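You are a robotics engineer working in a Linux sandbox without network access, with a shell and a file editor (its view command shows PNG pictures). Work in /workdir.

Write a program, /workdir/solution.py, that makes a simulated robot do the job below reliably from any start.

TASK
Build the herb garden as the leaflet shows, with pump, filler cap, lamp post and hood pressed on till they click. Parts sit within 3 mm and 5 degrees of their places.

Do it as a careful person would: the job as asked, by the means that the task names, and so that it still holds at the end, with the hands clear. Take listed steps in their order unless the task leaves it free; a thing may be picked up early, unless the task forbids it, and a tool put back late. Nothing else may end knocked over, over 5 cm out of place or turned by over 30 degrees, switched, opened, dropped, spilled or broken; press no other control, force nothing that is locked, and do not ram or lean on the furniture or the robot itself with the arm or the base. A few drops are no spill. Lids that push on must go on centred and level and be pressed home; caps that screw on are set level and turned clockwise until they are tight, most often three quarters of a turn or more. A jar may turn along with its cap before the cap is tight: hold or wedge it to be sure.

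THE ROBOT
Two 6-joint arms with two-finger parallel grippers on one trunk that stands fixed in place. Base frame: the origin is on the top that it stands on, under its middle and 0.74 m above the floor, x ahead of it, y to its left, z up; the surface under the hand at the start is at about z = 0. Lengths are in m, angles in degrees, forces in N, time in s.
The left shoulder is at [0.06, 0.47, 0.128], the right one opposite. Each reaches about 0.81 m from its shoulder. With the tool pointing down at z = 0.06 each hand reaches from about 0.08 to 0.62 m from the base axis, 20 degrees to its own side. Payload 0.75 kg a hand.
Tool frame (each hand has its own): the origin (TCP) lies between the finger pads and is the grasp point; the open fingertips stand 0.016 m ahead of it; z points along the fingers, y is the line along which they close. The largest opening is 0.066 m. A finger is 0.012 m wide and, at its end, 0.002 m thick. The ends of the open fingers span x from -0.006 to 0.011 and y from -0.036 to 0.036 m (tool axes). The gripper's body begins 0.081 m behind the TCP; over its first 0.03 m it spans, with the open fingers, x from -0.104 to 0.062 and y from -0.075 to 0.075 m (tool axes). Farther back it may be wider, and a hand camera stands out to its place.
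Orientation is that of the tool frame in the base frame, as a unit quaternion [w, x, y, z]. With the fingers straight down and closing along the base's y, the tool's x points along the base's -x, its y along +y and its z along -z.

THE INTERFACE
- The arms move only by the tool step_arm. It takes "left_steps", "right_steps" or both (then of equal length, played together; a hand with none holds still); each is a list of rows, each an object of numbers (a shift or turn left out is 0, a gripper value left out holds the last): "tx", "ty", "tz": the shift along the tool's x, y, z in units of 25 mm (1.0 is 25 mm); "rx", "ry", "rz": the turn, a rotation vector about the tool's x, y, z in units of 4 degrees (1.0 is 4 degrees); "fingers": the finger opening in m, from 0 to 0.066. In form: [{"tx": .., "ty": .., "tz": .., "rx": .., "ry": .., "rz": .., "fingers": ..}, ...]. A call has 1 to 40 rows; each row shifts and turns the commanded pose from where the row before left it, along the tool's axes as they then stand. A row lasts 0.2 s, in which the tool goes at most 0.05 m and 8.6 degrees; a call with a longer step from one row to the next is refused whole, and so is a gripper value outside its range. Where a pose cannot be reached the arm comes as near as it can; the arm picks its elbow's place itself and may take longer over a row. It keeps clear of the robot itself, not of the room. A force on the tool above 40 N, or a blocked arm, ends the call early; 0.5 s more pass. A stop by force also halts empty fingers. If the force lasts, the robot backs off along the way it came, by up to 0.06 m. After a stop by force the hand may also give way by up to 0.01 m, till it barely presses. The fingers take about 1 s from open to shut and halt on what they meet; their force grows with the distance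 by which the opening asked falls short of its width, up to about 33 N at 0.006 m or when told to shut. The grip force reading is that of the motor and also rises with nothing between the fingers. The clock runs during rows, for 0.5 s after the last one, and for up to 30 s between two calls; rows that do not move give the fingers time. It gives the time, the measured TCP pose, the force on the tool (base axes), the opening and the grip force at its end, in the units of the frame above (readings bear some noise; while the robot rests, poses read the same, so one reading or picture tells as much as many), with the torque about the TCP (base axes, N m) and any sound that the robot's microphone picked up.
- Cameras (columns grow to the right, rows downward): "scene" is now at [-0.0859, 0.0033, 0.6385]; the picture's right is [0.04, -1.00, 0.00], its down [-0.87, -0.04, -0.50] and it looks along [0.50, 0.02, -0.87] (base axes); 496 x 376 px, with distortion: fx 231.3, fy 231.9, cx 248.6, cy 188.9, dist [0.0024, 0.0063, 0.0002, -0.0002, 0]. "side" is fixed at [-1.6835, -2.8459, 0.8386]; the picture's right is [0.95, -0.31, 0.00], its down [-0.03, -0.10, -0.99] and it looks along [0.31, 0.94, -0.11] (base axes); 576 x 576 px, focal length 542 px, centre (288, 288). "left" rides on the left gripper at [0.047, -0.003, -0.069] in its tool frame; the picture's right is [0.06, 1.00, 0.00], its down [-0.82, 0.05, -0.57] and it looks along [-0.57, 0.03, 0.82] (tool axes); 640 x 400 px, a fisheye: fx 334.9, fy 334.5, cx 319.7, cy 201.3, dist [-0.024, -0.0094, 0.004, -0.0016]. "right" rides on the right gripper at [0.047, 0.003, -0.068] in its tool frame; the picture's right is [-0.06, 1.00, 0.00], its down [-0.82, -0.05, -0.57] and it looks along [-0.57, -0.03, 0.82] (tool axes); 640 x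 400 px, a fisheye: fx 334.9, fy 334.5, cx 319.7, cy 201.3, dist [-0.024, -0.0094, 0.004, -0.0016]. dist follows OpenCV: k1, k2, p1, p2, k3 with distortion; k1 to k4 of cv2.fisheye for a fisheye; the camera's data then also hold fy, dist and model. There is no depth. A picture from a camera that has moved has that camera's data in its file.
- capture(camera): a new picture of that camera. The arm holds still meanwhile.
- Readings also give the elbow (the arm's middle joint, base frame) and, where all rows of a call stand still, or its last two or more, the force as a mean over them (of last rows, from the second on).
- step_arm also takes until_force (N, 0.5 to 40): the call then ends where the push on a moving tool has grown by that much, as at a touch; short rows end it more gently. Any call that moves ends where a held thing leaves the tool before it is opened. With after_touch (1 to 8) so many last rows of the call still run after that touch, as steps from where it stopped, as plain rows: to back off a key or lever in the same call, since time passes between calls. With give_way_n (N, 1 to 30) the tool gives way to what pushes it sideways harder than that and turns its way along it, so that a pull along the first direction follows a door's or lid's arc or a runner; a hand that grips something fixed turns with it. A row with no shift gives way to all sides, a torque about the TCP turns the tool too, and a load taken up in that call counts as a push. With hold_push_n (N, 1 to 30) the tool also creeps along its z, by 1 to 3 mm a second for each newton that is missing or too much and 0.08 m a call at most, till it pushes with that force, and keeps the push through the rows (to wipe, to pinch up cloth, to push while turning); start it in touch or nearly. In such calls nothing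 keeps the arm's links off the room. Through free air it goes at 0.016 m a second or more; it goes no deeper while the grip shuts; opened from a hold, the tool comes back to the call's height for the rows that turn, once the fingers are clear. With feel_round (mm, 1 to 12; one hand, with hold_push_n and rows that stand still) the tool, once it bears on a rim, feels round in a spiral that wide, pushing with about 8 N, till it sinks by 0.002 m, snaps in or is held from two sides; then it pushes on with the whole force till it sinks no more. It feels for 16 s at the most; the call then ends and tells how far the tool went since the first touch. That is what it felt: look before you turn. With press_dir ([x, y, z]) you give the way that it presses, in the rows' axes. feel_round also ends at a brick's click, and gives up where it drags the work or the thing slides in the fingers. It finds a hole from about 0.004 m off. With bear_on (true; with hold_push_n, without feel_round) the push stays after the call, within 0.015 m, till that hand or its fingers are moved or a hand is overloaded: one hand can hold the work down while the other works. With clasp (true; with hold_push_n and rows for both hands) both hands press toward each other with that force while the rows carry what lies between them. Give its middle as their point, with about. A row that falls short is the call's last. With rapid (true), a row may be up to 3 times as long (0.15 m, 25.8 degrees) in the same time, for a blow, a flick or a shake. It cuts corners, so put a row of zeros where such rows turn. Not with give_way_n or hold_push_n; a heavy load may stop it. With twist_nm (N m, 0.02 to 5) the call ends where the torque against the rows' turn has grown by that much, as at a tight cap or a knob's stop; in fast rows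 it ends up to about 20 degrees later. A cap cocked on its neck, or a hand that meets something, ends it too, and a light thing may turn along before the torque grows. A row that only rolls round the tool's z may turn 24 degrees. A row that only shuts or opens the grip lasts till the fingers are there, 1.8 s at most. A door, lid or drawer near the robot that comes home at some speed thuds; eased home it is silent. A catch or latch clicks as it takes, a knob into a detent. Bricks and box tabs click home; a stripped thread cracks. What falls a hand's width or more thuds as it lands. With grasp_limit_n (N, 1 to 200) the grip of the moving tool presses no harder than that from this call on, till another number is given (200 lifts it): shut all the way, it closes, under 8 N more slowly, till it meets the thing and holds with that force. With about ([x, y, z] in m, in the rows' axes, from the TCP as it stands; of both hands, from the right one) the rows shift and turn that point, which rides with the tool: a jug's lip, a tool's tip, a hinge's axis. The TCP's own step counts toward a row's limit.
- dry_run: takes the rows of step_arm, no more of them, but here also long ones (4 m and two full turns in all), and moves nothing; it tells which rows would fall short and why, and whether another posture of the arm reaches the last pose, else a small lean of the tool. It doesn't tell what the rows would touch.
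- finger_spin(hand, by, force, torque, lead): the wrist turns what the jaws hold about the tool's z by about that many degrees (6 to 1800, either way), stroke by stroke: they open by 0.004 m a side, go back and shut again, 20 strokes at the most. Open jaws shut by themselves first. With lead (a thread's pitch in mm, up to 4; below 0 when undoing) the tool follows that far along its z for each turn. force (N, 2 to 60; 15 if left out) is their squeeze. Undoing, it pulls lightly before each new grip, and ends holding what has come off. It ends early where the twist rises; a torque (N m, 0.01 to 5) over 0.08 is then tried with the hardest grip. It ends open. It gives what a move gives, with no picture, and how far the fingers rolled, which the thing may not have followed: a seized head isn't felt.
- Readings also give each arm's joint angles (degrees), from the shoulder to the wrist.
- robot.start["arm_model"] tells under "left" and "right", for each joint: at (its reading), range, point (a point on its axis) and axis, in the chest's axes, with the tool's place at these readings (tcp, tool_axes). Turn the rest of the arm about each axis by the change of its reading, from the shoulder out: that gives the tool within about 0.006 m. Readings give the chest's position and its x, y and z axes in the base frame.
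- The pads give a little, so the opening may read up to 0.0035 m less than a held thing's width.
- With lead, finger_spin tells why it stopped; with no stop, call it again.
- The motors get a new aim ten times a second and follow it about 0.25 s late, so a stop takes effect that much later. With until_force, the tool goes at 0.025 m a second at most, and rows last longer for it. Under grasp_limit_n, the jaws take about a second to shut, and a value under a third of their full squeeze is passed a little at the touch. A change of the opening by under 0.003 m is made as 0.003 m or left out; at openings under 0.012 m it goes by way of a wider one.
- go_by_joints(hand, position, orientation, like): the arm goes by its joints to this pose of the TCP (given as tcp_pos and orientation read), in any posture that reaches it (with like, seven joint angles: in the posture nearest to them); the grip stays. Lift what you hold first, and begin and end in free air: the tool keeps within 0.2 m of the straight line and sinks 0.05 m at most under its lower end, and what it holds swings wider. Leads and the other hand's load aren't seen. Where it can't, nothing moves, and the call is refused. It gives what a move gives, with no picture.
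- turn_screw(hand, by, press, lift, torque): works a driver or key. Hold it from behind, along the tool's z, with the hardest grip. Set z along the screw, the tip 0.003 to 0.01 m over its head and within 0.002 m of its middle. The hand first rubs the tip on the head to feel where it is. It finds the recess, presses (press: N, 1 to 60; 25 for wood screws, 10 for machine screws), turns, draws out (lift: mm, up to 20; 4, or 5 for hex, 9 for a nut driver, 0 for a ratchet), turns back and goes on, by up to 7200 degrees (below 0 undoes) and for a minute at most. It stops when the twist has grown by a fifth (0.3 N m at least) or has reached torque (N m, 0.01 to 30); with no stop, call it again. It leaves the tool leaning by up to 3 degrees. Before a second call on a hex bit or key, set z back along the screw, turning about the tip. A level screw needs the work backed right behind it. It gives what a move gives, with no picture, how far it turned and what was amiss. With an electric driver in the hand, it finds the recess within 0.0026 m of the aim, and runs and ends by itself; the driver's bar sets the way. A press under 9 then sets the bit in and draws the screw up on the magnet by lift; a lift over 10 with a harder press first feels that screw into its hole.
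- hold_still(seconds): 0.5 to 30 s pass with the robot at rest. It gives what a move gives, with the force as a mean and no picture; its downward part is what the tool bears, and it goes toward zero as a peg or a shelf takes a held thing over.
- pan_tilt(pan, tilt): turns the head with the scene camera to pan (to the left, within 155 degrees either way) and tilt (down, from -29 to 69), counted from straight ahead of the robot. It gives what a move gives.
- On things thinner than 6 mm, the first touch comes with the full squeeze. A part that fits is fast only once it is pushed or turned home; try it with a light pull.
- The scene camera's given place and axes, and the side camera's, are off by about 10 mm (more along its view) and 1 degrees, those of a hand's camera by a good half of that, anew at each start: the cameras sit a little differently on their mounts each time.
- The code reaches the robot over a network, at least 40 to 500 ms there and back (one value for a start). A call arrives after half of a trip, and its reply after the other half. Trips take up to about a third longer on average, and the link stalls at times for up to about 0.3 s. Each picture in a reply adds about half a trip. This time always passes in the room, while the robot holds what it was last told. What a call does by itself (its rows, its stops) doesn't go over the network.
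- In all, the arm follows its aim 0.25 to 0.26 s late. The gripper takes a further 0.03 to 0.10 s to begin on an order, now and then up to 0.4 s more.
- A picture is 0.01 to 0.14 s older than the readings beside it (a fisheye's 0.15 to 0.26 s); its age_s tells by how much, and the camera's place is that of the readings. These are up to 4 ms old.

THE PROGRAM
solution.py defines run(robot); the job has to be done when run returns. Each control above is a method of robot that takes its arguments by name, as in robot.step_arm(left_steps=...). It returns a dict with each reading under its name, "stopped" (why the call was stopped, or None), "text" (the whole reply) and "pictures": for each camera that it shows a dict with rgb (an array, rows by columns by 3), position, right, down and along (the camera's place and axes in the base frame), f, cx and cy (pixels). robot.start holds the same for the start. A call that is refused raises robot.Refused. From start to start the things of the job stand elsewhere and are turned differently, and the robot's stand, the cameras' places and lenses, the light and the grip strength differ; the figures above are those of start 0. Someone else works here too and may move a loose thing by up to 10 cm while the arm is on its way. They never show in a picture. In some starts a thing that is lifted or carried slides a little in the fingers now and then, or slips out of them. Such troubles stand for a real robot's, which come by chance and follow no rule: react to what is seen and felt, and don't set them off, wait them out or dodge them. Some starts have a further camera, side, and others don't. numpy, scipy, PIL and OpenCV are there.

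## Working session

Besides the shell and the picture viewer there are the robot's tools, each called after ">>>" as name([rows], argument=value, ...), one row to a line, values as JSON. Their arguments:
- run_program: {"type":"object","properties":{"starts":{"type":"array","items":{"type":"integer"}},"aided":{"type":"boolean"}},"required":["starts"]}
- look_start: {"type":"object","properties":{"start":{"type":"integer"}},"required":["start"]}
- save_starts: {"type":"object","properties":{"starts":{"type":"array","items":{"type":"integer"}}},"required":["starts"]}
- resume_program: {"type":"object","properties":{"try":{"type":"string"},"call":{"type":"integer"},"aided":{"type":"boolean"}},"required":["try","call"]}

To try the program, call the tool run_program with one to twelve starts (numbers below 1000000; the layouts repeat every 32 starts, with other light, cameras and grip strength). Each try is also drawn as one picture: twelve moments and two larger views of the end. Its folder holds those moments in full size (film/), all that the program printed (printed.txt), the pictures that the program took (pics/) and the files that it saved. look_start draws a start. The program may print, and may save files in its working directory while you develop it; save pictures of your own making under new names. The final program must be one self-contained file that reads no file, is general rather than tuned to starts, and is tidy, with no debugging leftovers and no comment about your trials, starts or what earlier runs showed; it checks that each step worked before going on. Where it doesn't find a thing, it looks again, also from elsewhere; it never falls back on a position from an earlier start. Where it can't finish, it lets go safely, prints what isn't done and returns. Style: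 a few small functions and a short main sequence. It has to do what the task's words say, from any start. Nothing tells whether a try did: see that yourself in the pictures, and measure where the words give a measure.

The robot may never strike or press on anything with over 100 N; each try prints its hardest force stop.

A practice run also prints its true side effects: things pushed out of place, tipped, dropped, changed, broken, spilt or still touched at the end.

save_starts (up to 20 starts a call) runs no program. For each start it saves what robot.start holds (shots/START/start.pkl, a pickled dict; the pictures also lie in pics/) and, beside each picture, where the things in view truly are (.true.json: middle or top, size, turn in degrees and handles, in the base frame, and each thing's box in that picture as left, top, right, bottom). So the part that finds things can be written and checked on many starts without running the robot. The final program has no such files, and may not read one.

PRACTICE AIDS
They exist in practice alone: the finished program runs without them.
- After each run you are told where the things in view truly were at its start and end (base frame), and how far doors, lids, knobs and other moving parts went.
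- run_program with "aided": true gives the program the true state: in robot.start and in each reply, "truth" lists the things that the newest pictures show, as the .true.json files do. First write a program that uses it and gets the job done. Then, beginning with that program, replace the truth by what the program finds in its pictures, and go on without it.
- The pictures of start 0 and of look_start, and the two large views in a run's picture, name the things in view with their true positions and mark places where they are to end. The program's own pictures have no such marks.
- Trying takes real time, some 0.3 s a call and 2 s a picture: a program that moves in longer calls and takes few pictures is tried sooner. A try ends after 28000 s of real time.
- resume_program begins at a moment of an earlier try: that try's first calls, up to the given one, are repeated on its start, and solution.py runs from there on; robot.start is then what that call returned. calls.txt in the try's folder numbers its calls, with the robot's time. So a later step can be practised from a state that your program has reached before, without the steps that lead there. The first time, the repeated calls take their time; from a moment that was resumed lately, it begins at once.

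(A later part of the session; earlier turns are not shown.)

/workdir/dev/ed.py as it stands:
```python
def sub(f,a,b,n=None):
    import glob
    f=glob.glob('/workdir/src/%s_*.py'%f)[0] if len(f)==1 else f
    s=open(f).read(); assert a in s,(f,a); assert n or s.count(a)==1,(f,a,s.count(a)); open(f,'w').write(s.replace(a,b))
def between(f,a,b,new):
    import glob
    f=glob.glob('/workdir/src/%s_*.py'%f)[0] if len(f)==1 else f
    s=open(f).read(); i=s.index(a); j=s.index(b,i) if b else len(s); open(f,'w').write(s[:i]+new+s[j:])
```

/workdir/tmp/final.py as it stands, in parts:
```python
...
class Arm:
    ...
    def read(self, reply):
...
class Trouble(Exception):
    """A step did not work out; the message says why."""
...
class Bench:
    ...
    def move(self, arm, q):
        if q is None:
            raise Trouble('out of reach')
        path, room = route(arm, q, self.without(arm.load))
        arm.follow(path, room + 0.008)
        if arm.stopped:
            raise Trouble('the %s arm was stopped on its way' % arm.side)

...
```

View /workdir/tmp/b.png

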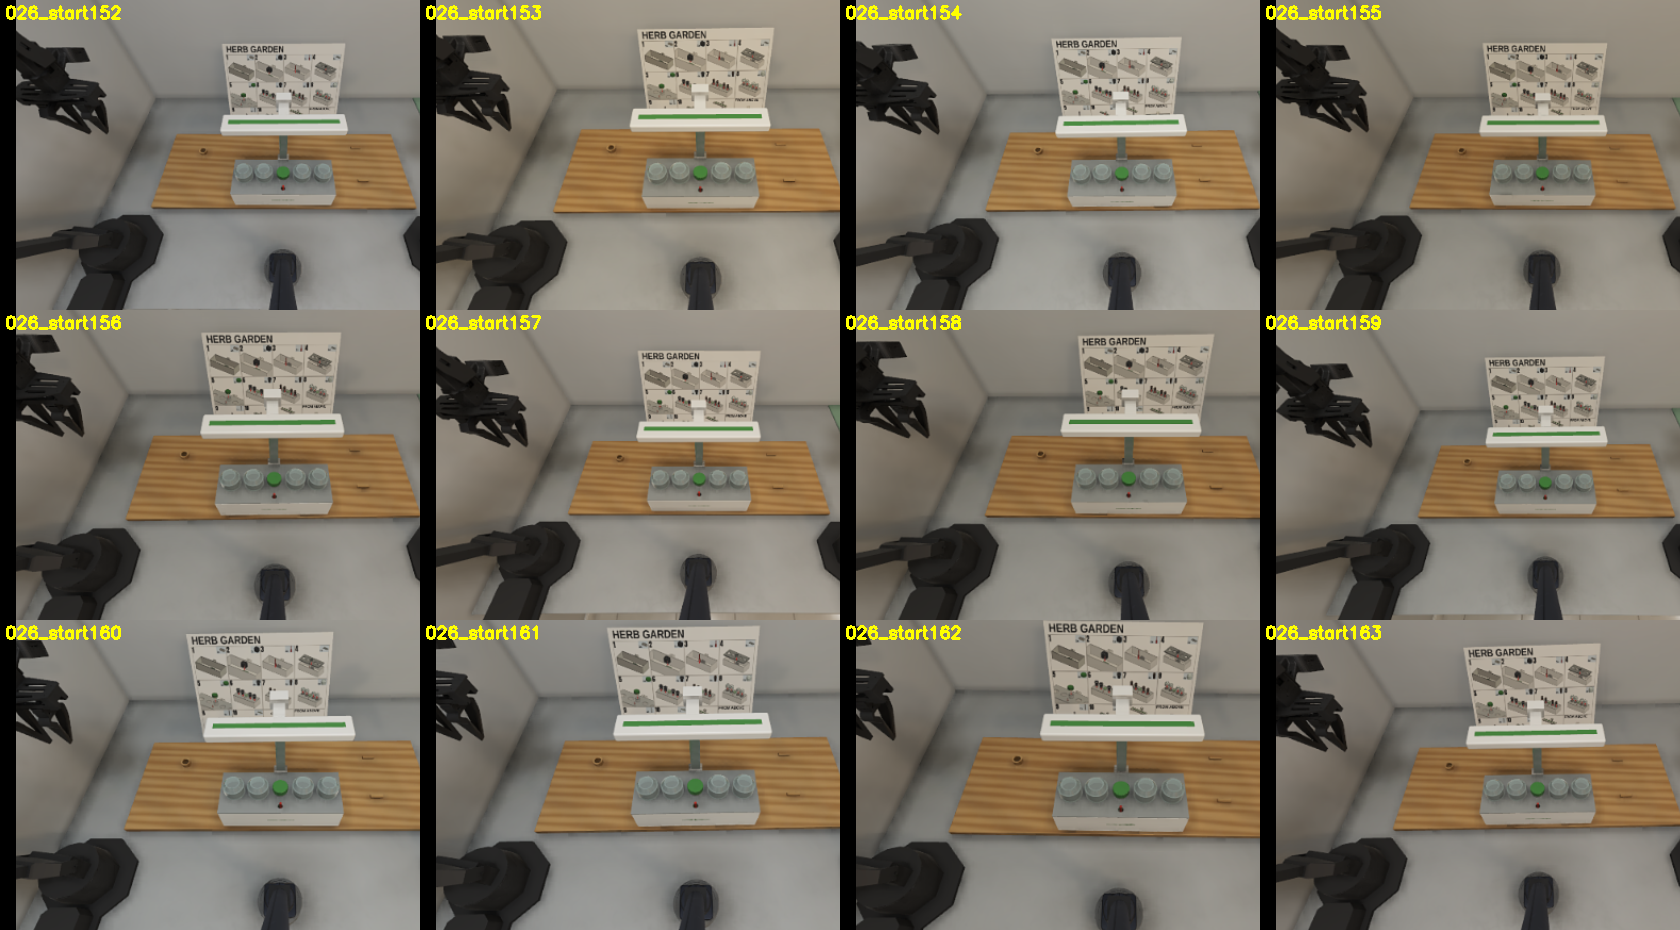

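```bash
cd /workdir; cat dev/mont.py; for s in 152 157; do echo; ls runs/026_start$s/pics/*.png | xargs -n1 basename | sed 's/_left.png/L/;s/_right.png/R/' | tr '\n' ' '; done; echo; cat runs/026_start152/pics/093_left.json 2>/dev/null | head -30
```

```text
import sys, pickle, cv2, numpy as np
# usage: mont.py out cols scale rot files...
out, cols, sc, rot = sys.argv[1], int(sys.argv[2]), float(sys.argv[3]), int(sys.argv[4])
ims=[]
for f in sys.argv[5:]:
    im = pickle.load(open(f,'rb'))['rgb'][:,:,::-1].copy() if f.endswith('.pkl') else cv2.imread(f)
    if rot: im=im[::-1,::-1].copy()
    im=cv2.resize(im,None,fx=sc,fy=sc,interpolation=cv2.INTER_CUBIC if sc>1 else cv2.INTER_AREA)
    cv2.putText(im,f.split('/')[-1][:-4],(5,18),0,0.55,(0,255,255),2)
    ims.append(im)
h=max(i.shape[0] for i in ims); w=max(i.shape[1] for i in ims)
ims=[cv2.copyMakeBorder(i,0,h-i.shape[0],0,w-i.shape[1],0) for i in ims]
while len(ims)%cols: ims.append(ims[0]*0)
cv2.imwrite(out,np.vstack([np.hstack(ims[i:i+cols]) for i in range(0,len(ims),cols)]))

000L 000R 000_scene.png 000_side.png 005_scene.png 008R 011R 014R 016R 019R 021R 024R 026R 029R 031R 034R 036R 039R 041R 044R 047R 051L 054L 057L 059L 062L 065L 067L 070L 072L 075L 077L 080L 082L 086L 103L 110L 113L 128L 130L 132L 134L 137L 139L 143L 146L 148L 151L 153L 155L 157L 161L 174L 181L 183L 191L 193L 204L 208L 218L 223L 231L 234L 242L 244L 253L 256L 266L 270L 284L 288L 295L 298L 309L 311L 319L 323L 331L 333L 345L 348L 356L 359L 373L 375L 377L 380L 382L 384L 387L 395L 399L 408L 412L 420L 423L 433L 435L 449L 451L 453L 455L 457L 459L 463L 470L 474L 486L 489L 499L 502L 515L 518L 525L 529L 542L 546R 556R 560R 569R 571R 583R 587R 598R 600R 608R 612R 620R 622R 629R 632R 639R 642R 651R 654R 666R 671R 675R 682R 685R 690R 694R 697L 713L 
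000L 000R 000_scene.png 000_side.png 005_scene.png 008R 011R 014R 016R 019R 021R 024R 027R 030R 032R 035R 037R 040R 042R 045R 048R 052L 055L 058L 060L 063L 066L 068L 071L 073L 076L 078L 081L 083L 087L 097L 103L 106L 114L 120L 124L 134L 138L 155L 158L 166L 171L 179L 183L 186L 188L 190L 193L 195L 197L 201L 208L 210L 219L 223L 233L 238L 250L 255L 262L 267L 277L 279L 288L 290L 305L 307L 315L 317L 329L 332L 340L 347L 351L 363L 365L 367L 370L 372L 374L 377L 384L 387L 399L 402L 410L 413L 427L 429L 437L 441L 450L 452L 461L 464L 473L 475L 478L 481L 483L 485L 487L 489L 492L 501L 506L 516L 519R 528R 533R 541R 543R 550R 552R 559R 562R 571R 573R 580R 582R 589R 594R 606R 609R 616R 619R 633R 635R 642R 650R 652R 659R 668R 671R 674R 682R 686R 691R 695R 699L 710L 
```

View /workdir/runs/026_start152/film.png

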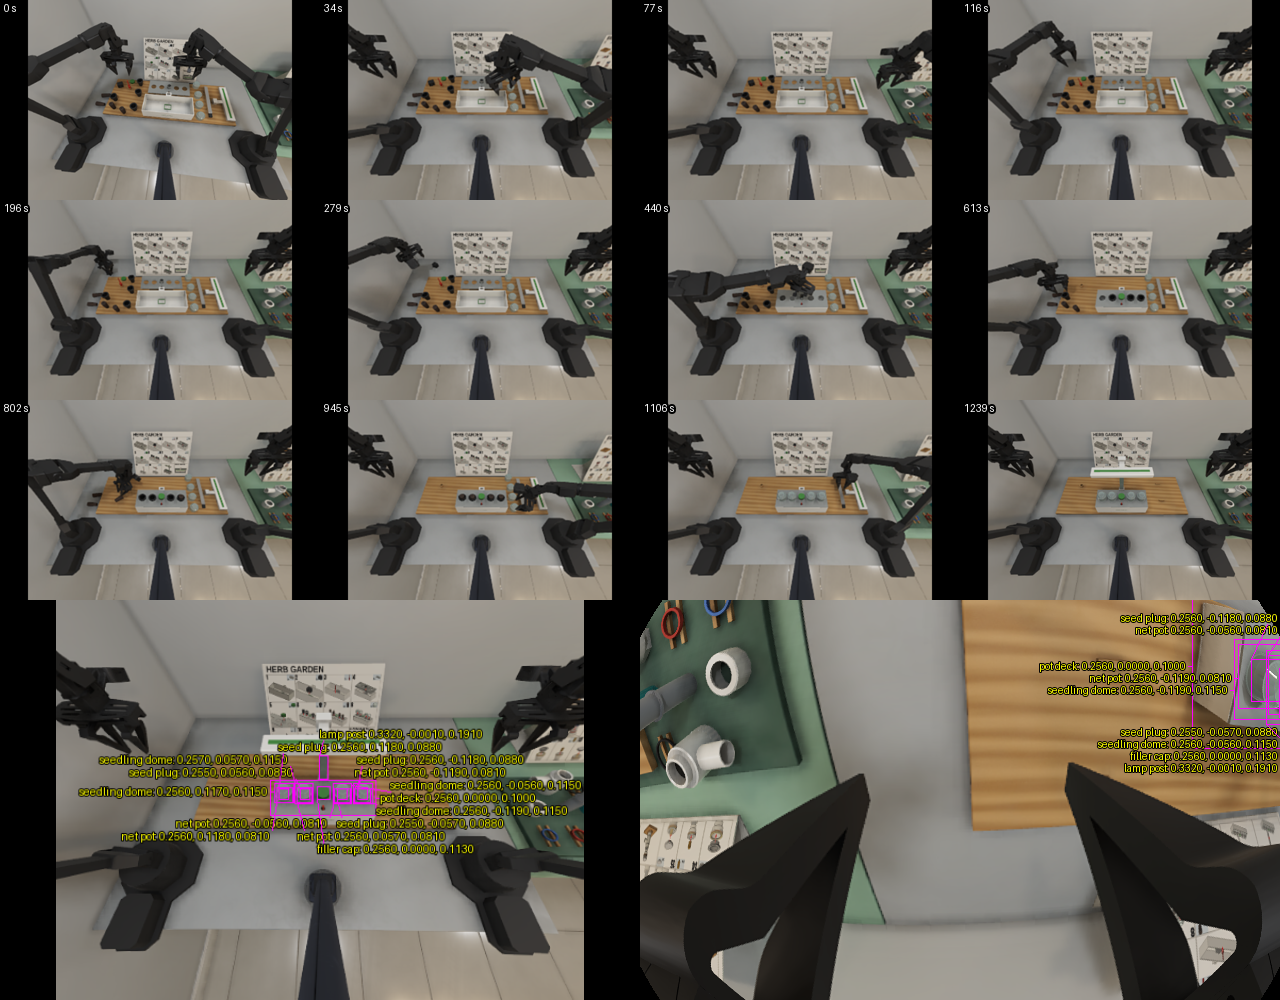

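```bash
cd /workdir; P=runs/026_start152/pics; Q=runs/026_start157/pics; python dev/mont.py tmp/a.png 4 0.62 1 $P/{086,103,110,113,128,132,143,146,148,161,359,373,377,435,449,453}_left.png $Q/{464,473,475,478,481,492,501,506}_left.png; sed -n '110,130p' runs/026_start152/calls.txt | tr '\n' ';'
```

```text
110 248.8 s capture;111 252.2 s step_arm;112 252.3 s capture;113 258.3 s step_arm;114 263.3 s step_arm;115 263.4 s capture;116 264.7 s step_arm;117 269.0 s step_arm;118 269.1 s capture;119 273.8 s step_arm;120 273.9 s capture;121 278.8 s step_arm;122 278.9 s capture;123 282.2 s step_arm;124 282.3 s capture;125 285.1 s step_arm;126 285.2 s capture;127 288.8 s step_arm;128 288.8 s capture;129 293.5 s step_arm;130 299.7 s step_arm;
```

View /workdir/tmp/a.png

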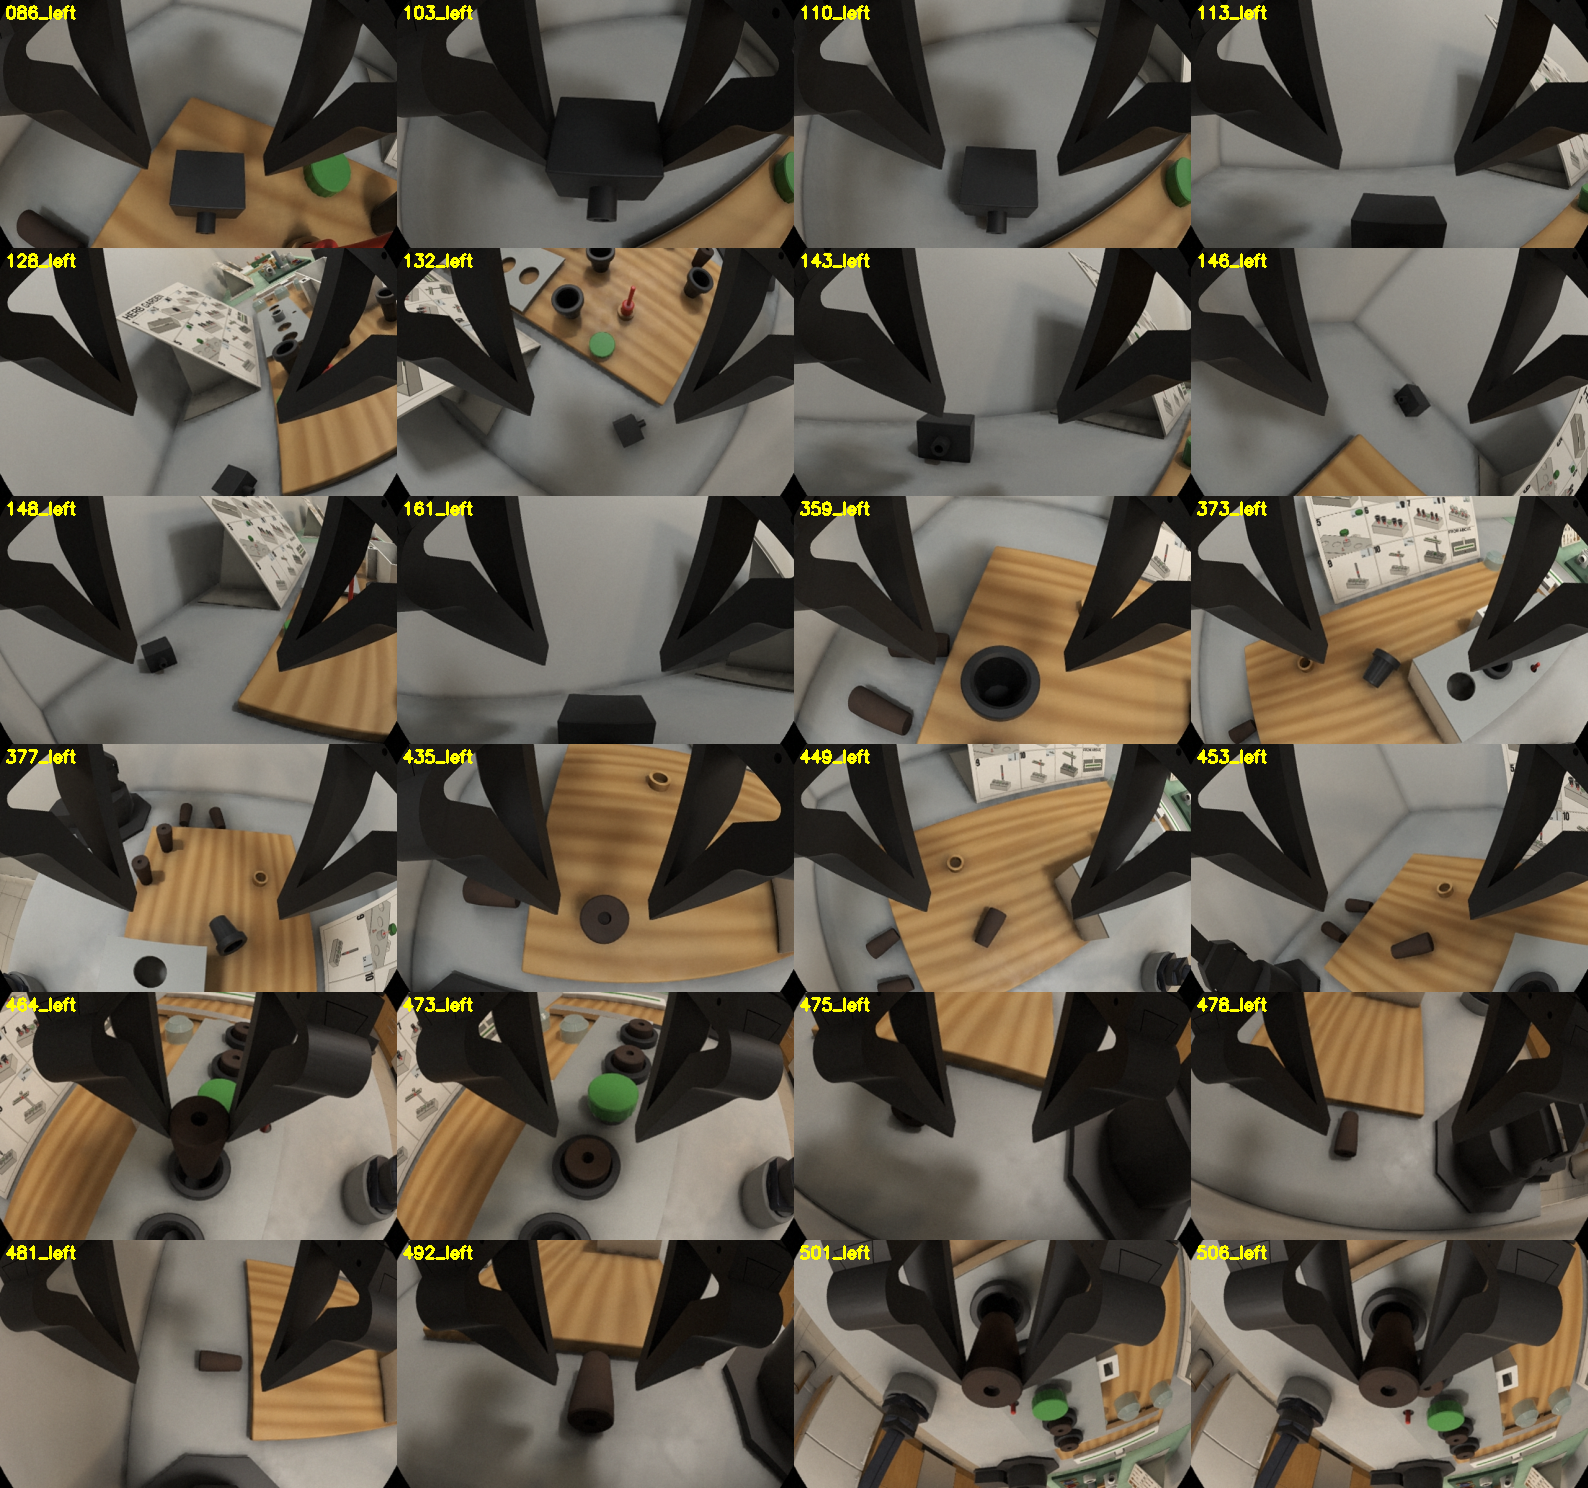

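```bash
cd /workdir; Q=runs/026_start157/pics; R=runs/026_start160/pics; python dev/mont.py tmp/a.png 4 0.62 1 $Q/{183,186,190,201,340,347,351,363,365,370,377,384}_left.png; cat > tmp/e.py <<'EOF'
exec(open('/workdir/dev/ed.py').read())
sub('h',"""raise Trouble('the %s arm was stopped on its way' % arm.side)""","""raise Trouble('on its way the %s arm %s' % (arm.side, arm.stopped))""")
EOF
grep -h "TROUBLE\|stopped in" runs/025_start149/log.txt | head -5 | cut -c1-250; cat dev/head.py | head -70
```

```text
  78  229.8    >> step_arm {} stopped in row 8 (left hand): the held thing left the tool; the commanded pose is now the measured one
  78  229.8 TROUBLE the pump did not come along


import pickle, time, os, traceback
np.set_printoptions(precision=2, suppress=True, linewidth=220)
def mm(T): return step_of(T)*[1000,1000,1000,57.3,57.3,57.3]
class Logged:
    def __init__(s, robot):
        s._r=robot; s.start=robot.start; s.Refused=robot.Refused; s.n=0; s.cap=950; s.last=robot.start; s.truth=robot.start.get('truth')
    def __getattr__(s, name):
        f=getattr(s._r,name)
        def call(**kw):
            if s.n>=s.cap: raise RuntimeError('call cap')
            r=f(**kw); s.n+=1
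            if r.get('truth'): s.truth=r['truth']
            if name!='capture':
                s.last=r; extra=r['text'].split('head pan, tilt:')[-1].split('\n',1)[1:]
                extra=[l for l in (extra[0].split('\n') if extra else []) if not l.startswith(('hardest press','stops so far'))]
                if extra: log('   >>',name,{k:v for k,v in kw.items() if 'steps' not in k},' | '.join(extra))
            return r
        return call
ROBOT=None
def log(*a):
    with open('log.txt','a') as f: print('%4d %6.1f'%(ROBOT.n,ROBOT.last['t']),*a,file=f)
_look=Arm.capture
def _logged_look(self):
    v=_look(self); v.n=ROBOT.n
    with open('views.pkl','ab') as f: pickle.dump(dict(n=ROBOT.n,side=self.side,q=self.q,errors=self.errors,width=self.width,truth=ROBOT.truth,load=self.load and self.load.kind,held=self.held,things=[(t.kind,t.pose) for t in BENCH.things if t.kind in SHAPES] if BENCH else []),f)
    return v
Arm.capture=_logged_look
BENCH=None
class _P(pickle.Pickler):
    def persistent_id(s,o):
        if o is ROBOT: return 'robot'
        if isinstance(o,type) and o.__name__ in globals() and globals()[o.__name__] is o and o.__module__==Arm.__module__: return ('c',o.__name__)
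        if isinstance(o,Shape):
            for k,v in SHAPES.items():
                if v is o: return ('s',k)
class _U(pickle.Unpickler):
    def persistent_load(s,p): return ROBOT if p=='robot' else globals()[p[1]] if p[0]=='c' else SHAPES[p[1]]
def checkpoint(name,*extra):
    with open('ck_%s.pkl'%name,'wb') as f: _P(f).dump((ROBOT.n,BENCH,extra))
    log('CHECKPOINT',name)
def restore(path):
    global BENCH
    ROBOT.n,BENCH,extra=_U(open(path,'rb')).load(); return (BENCH,)+extra
def truth_of(name): return [t for t in ROBOT.truth if t['name']==name]
def note(*a): log(*[round(float(x),2) if isinstance(x,(float,np.floating)) else (x[:60] if isinstance(x,str) else x) for x in a])
```

View /workdir/tmp/a.png

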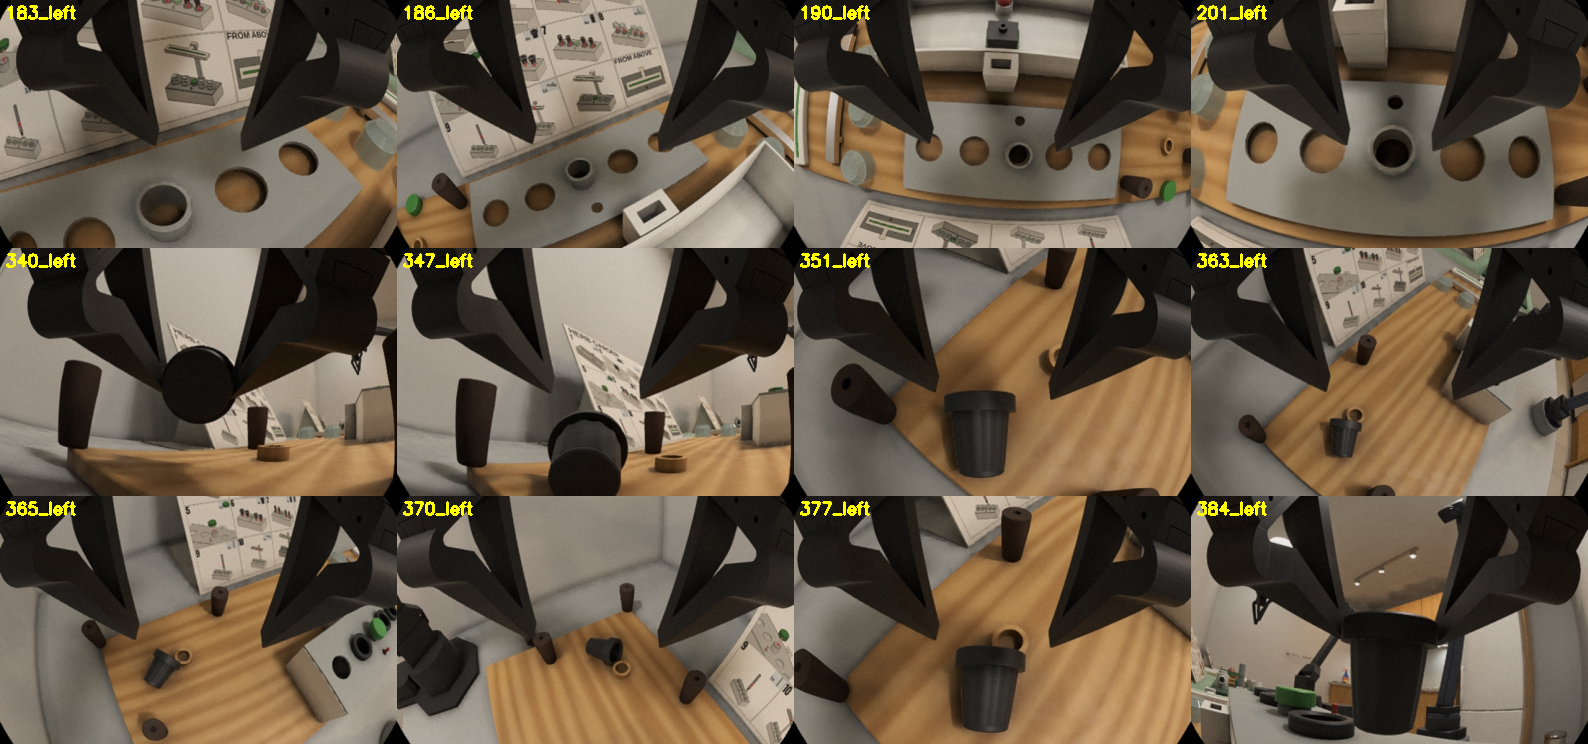

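```bash
cd /workdir; cat > tmp/e.py <<'EOF'
exec(open('/workdir/dev/ed.py').read())
sub('h',"""raise Trouble('the %s arm was stopped on its way' % arm.side)""","""raise Trouble('the %s arm did not arrive (%s)' % (arm.side, arm.stopped))""")
EOF
python tmp/e.py; dev/mk; python -c "import ast;ast.parse(open('solution.py').read())"; rm -rf runs/01[0-9]_*/pics
```

```text
2030 solution.py
```

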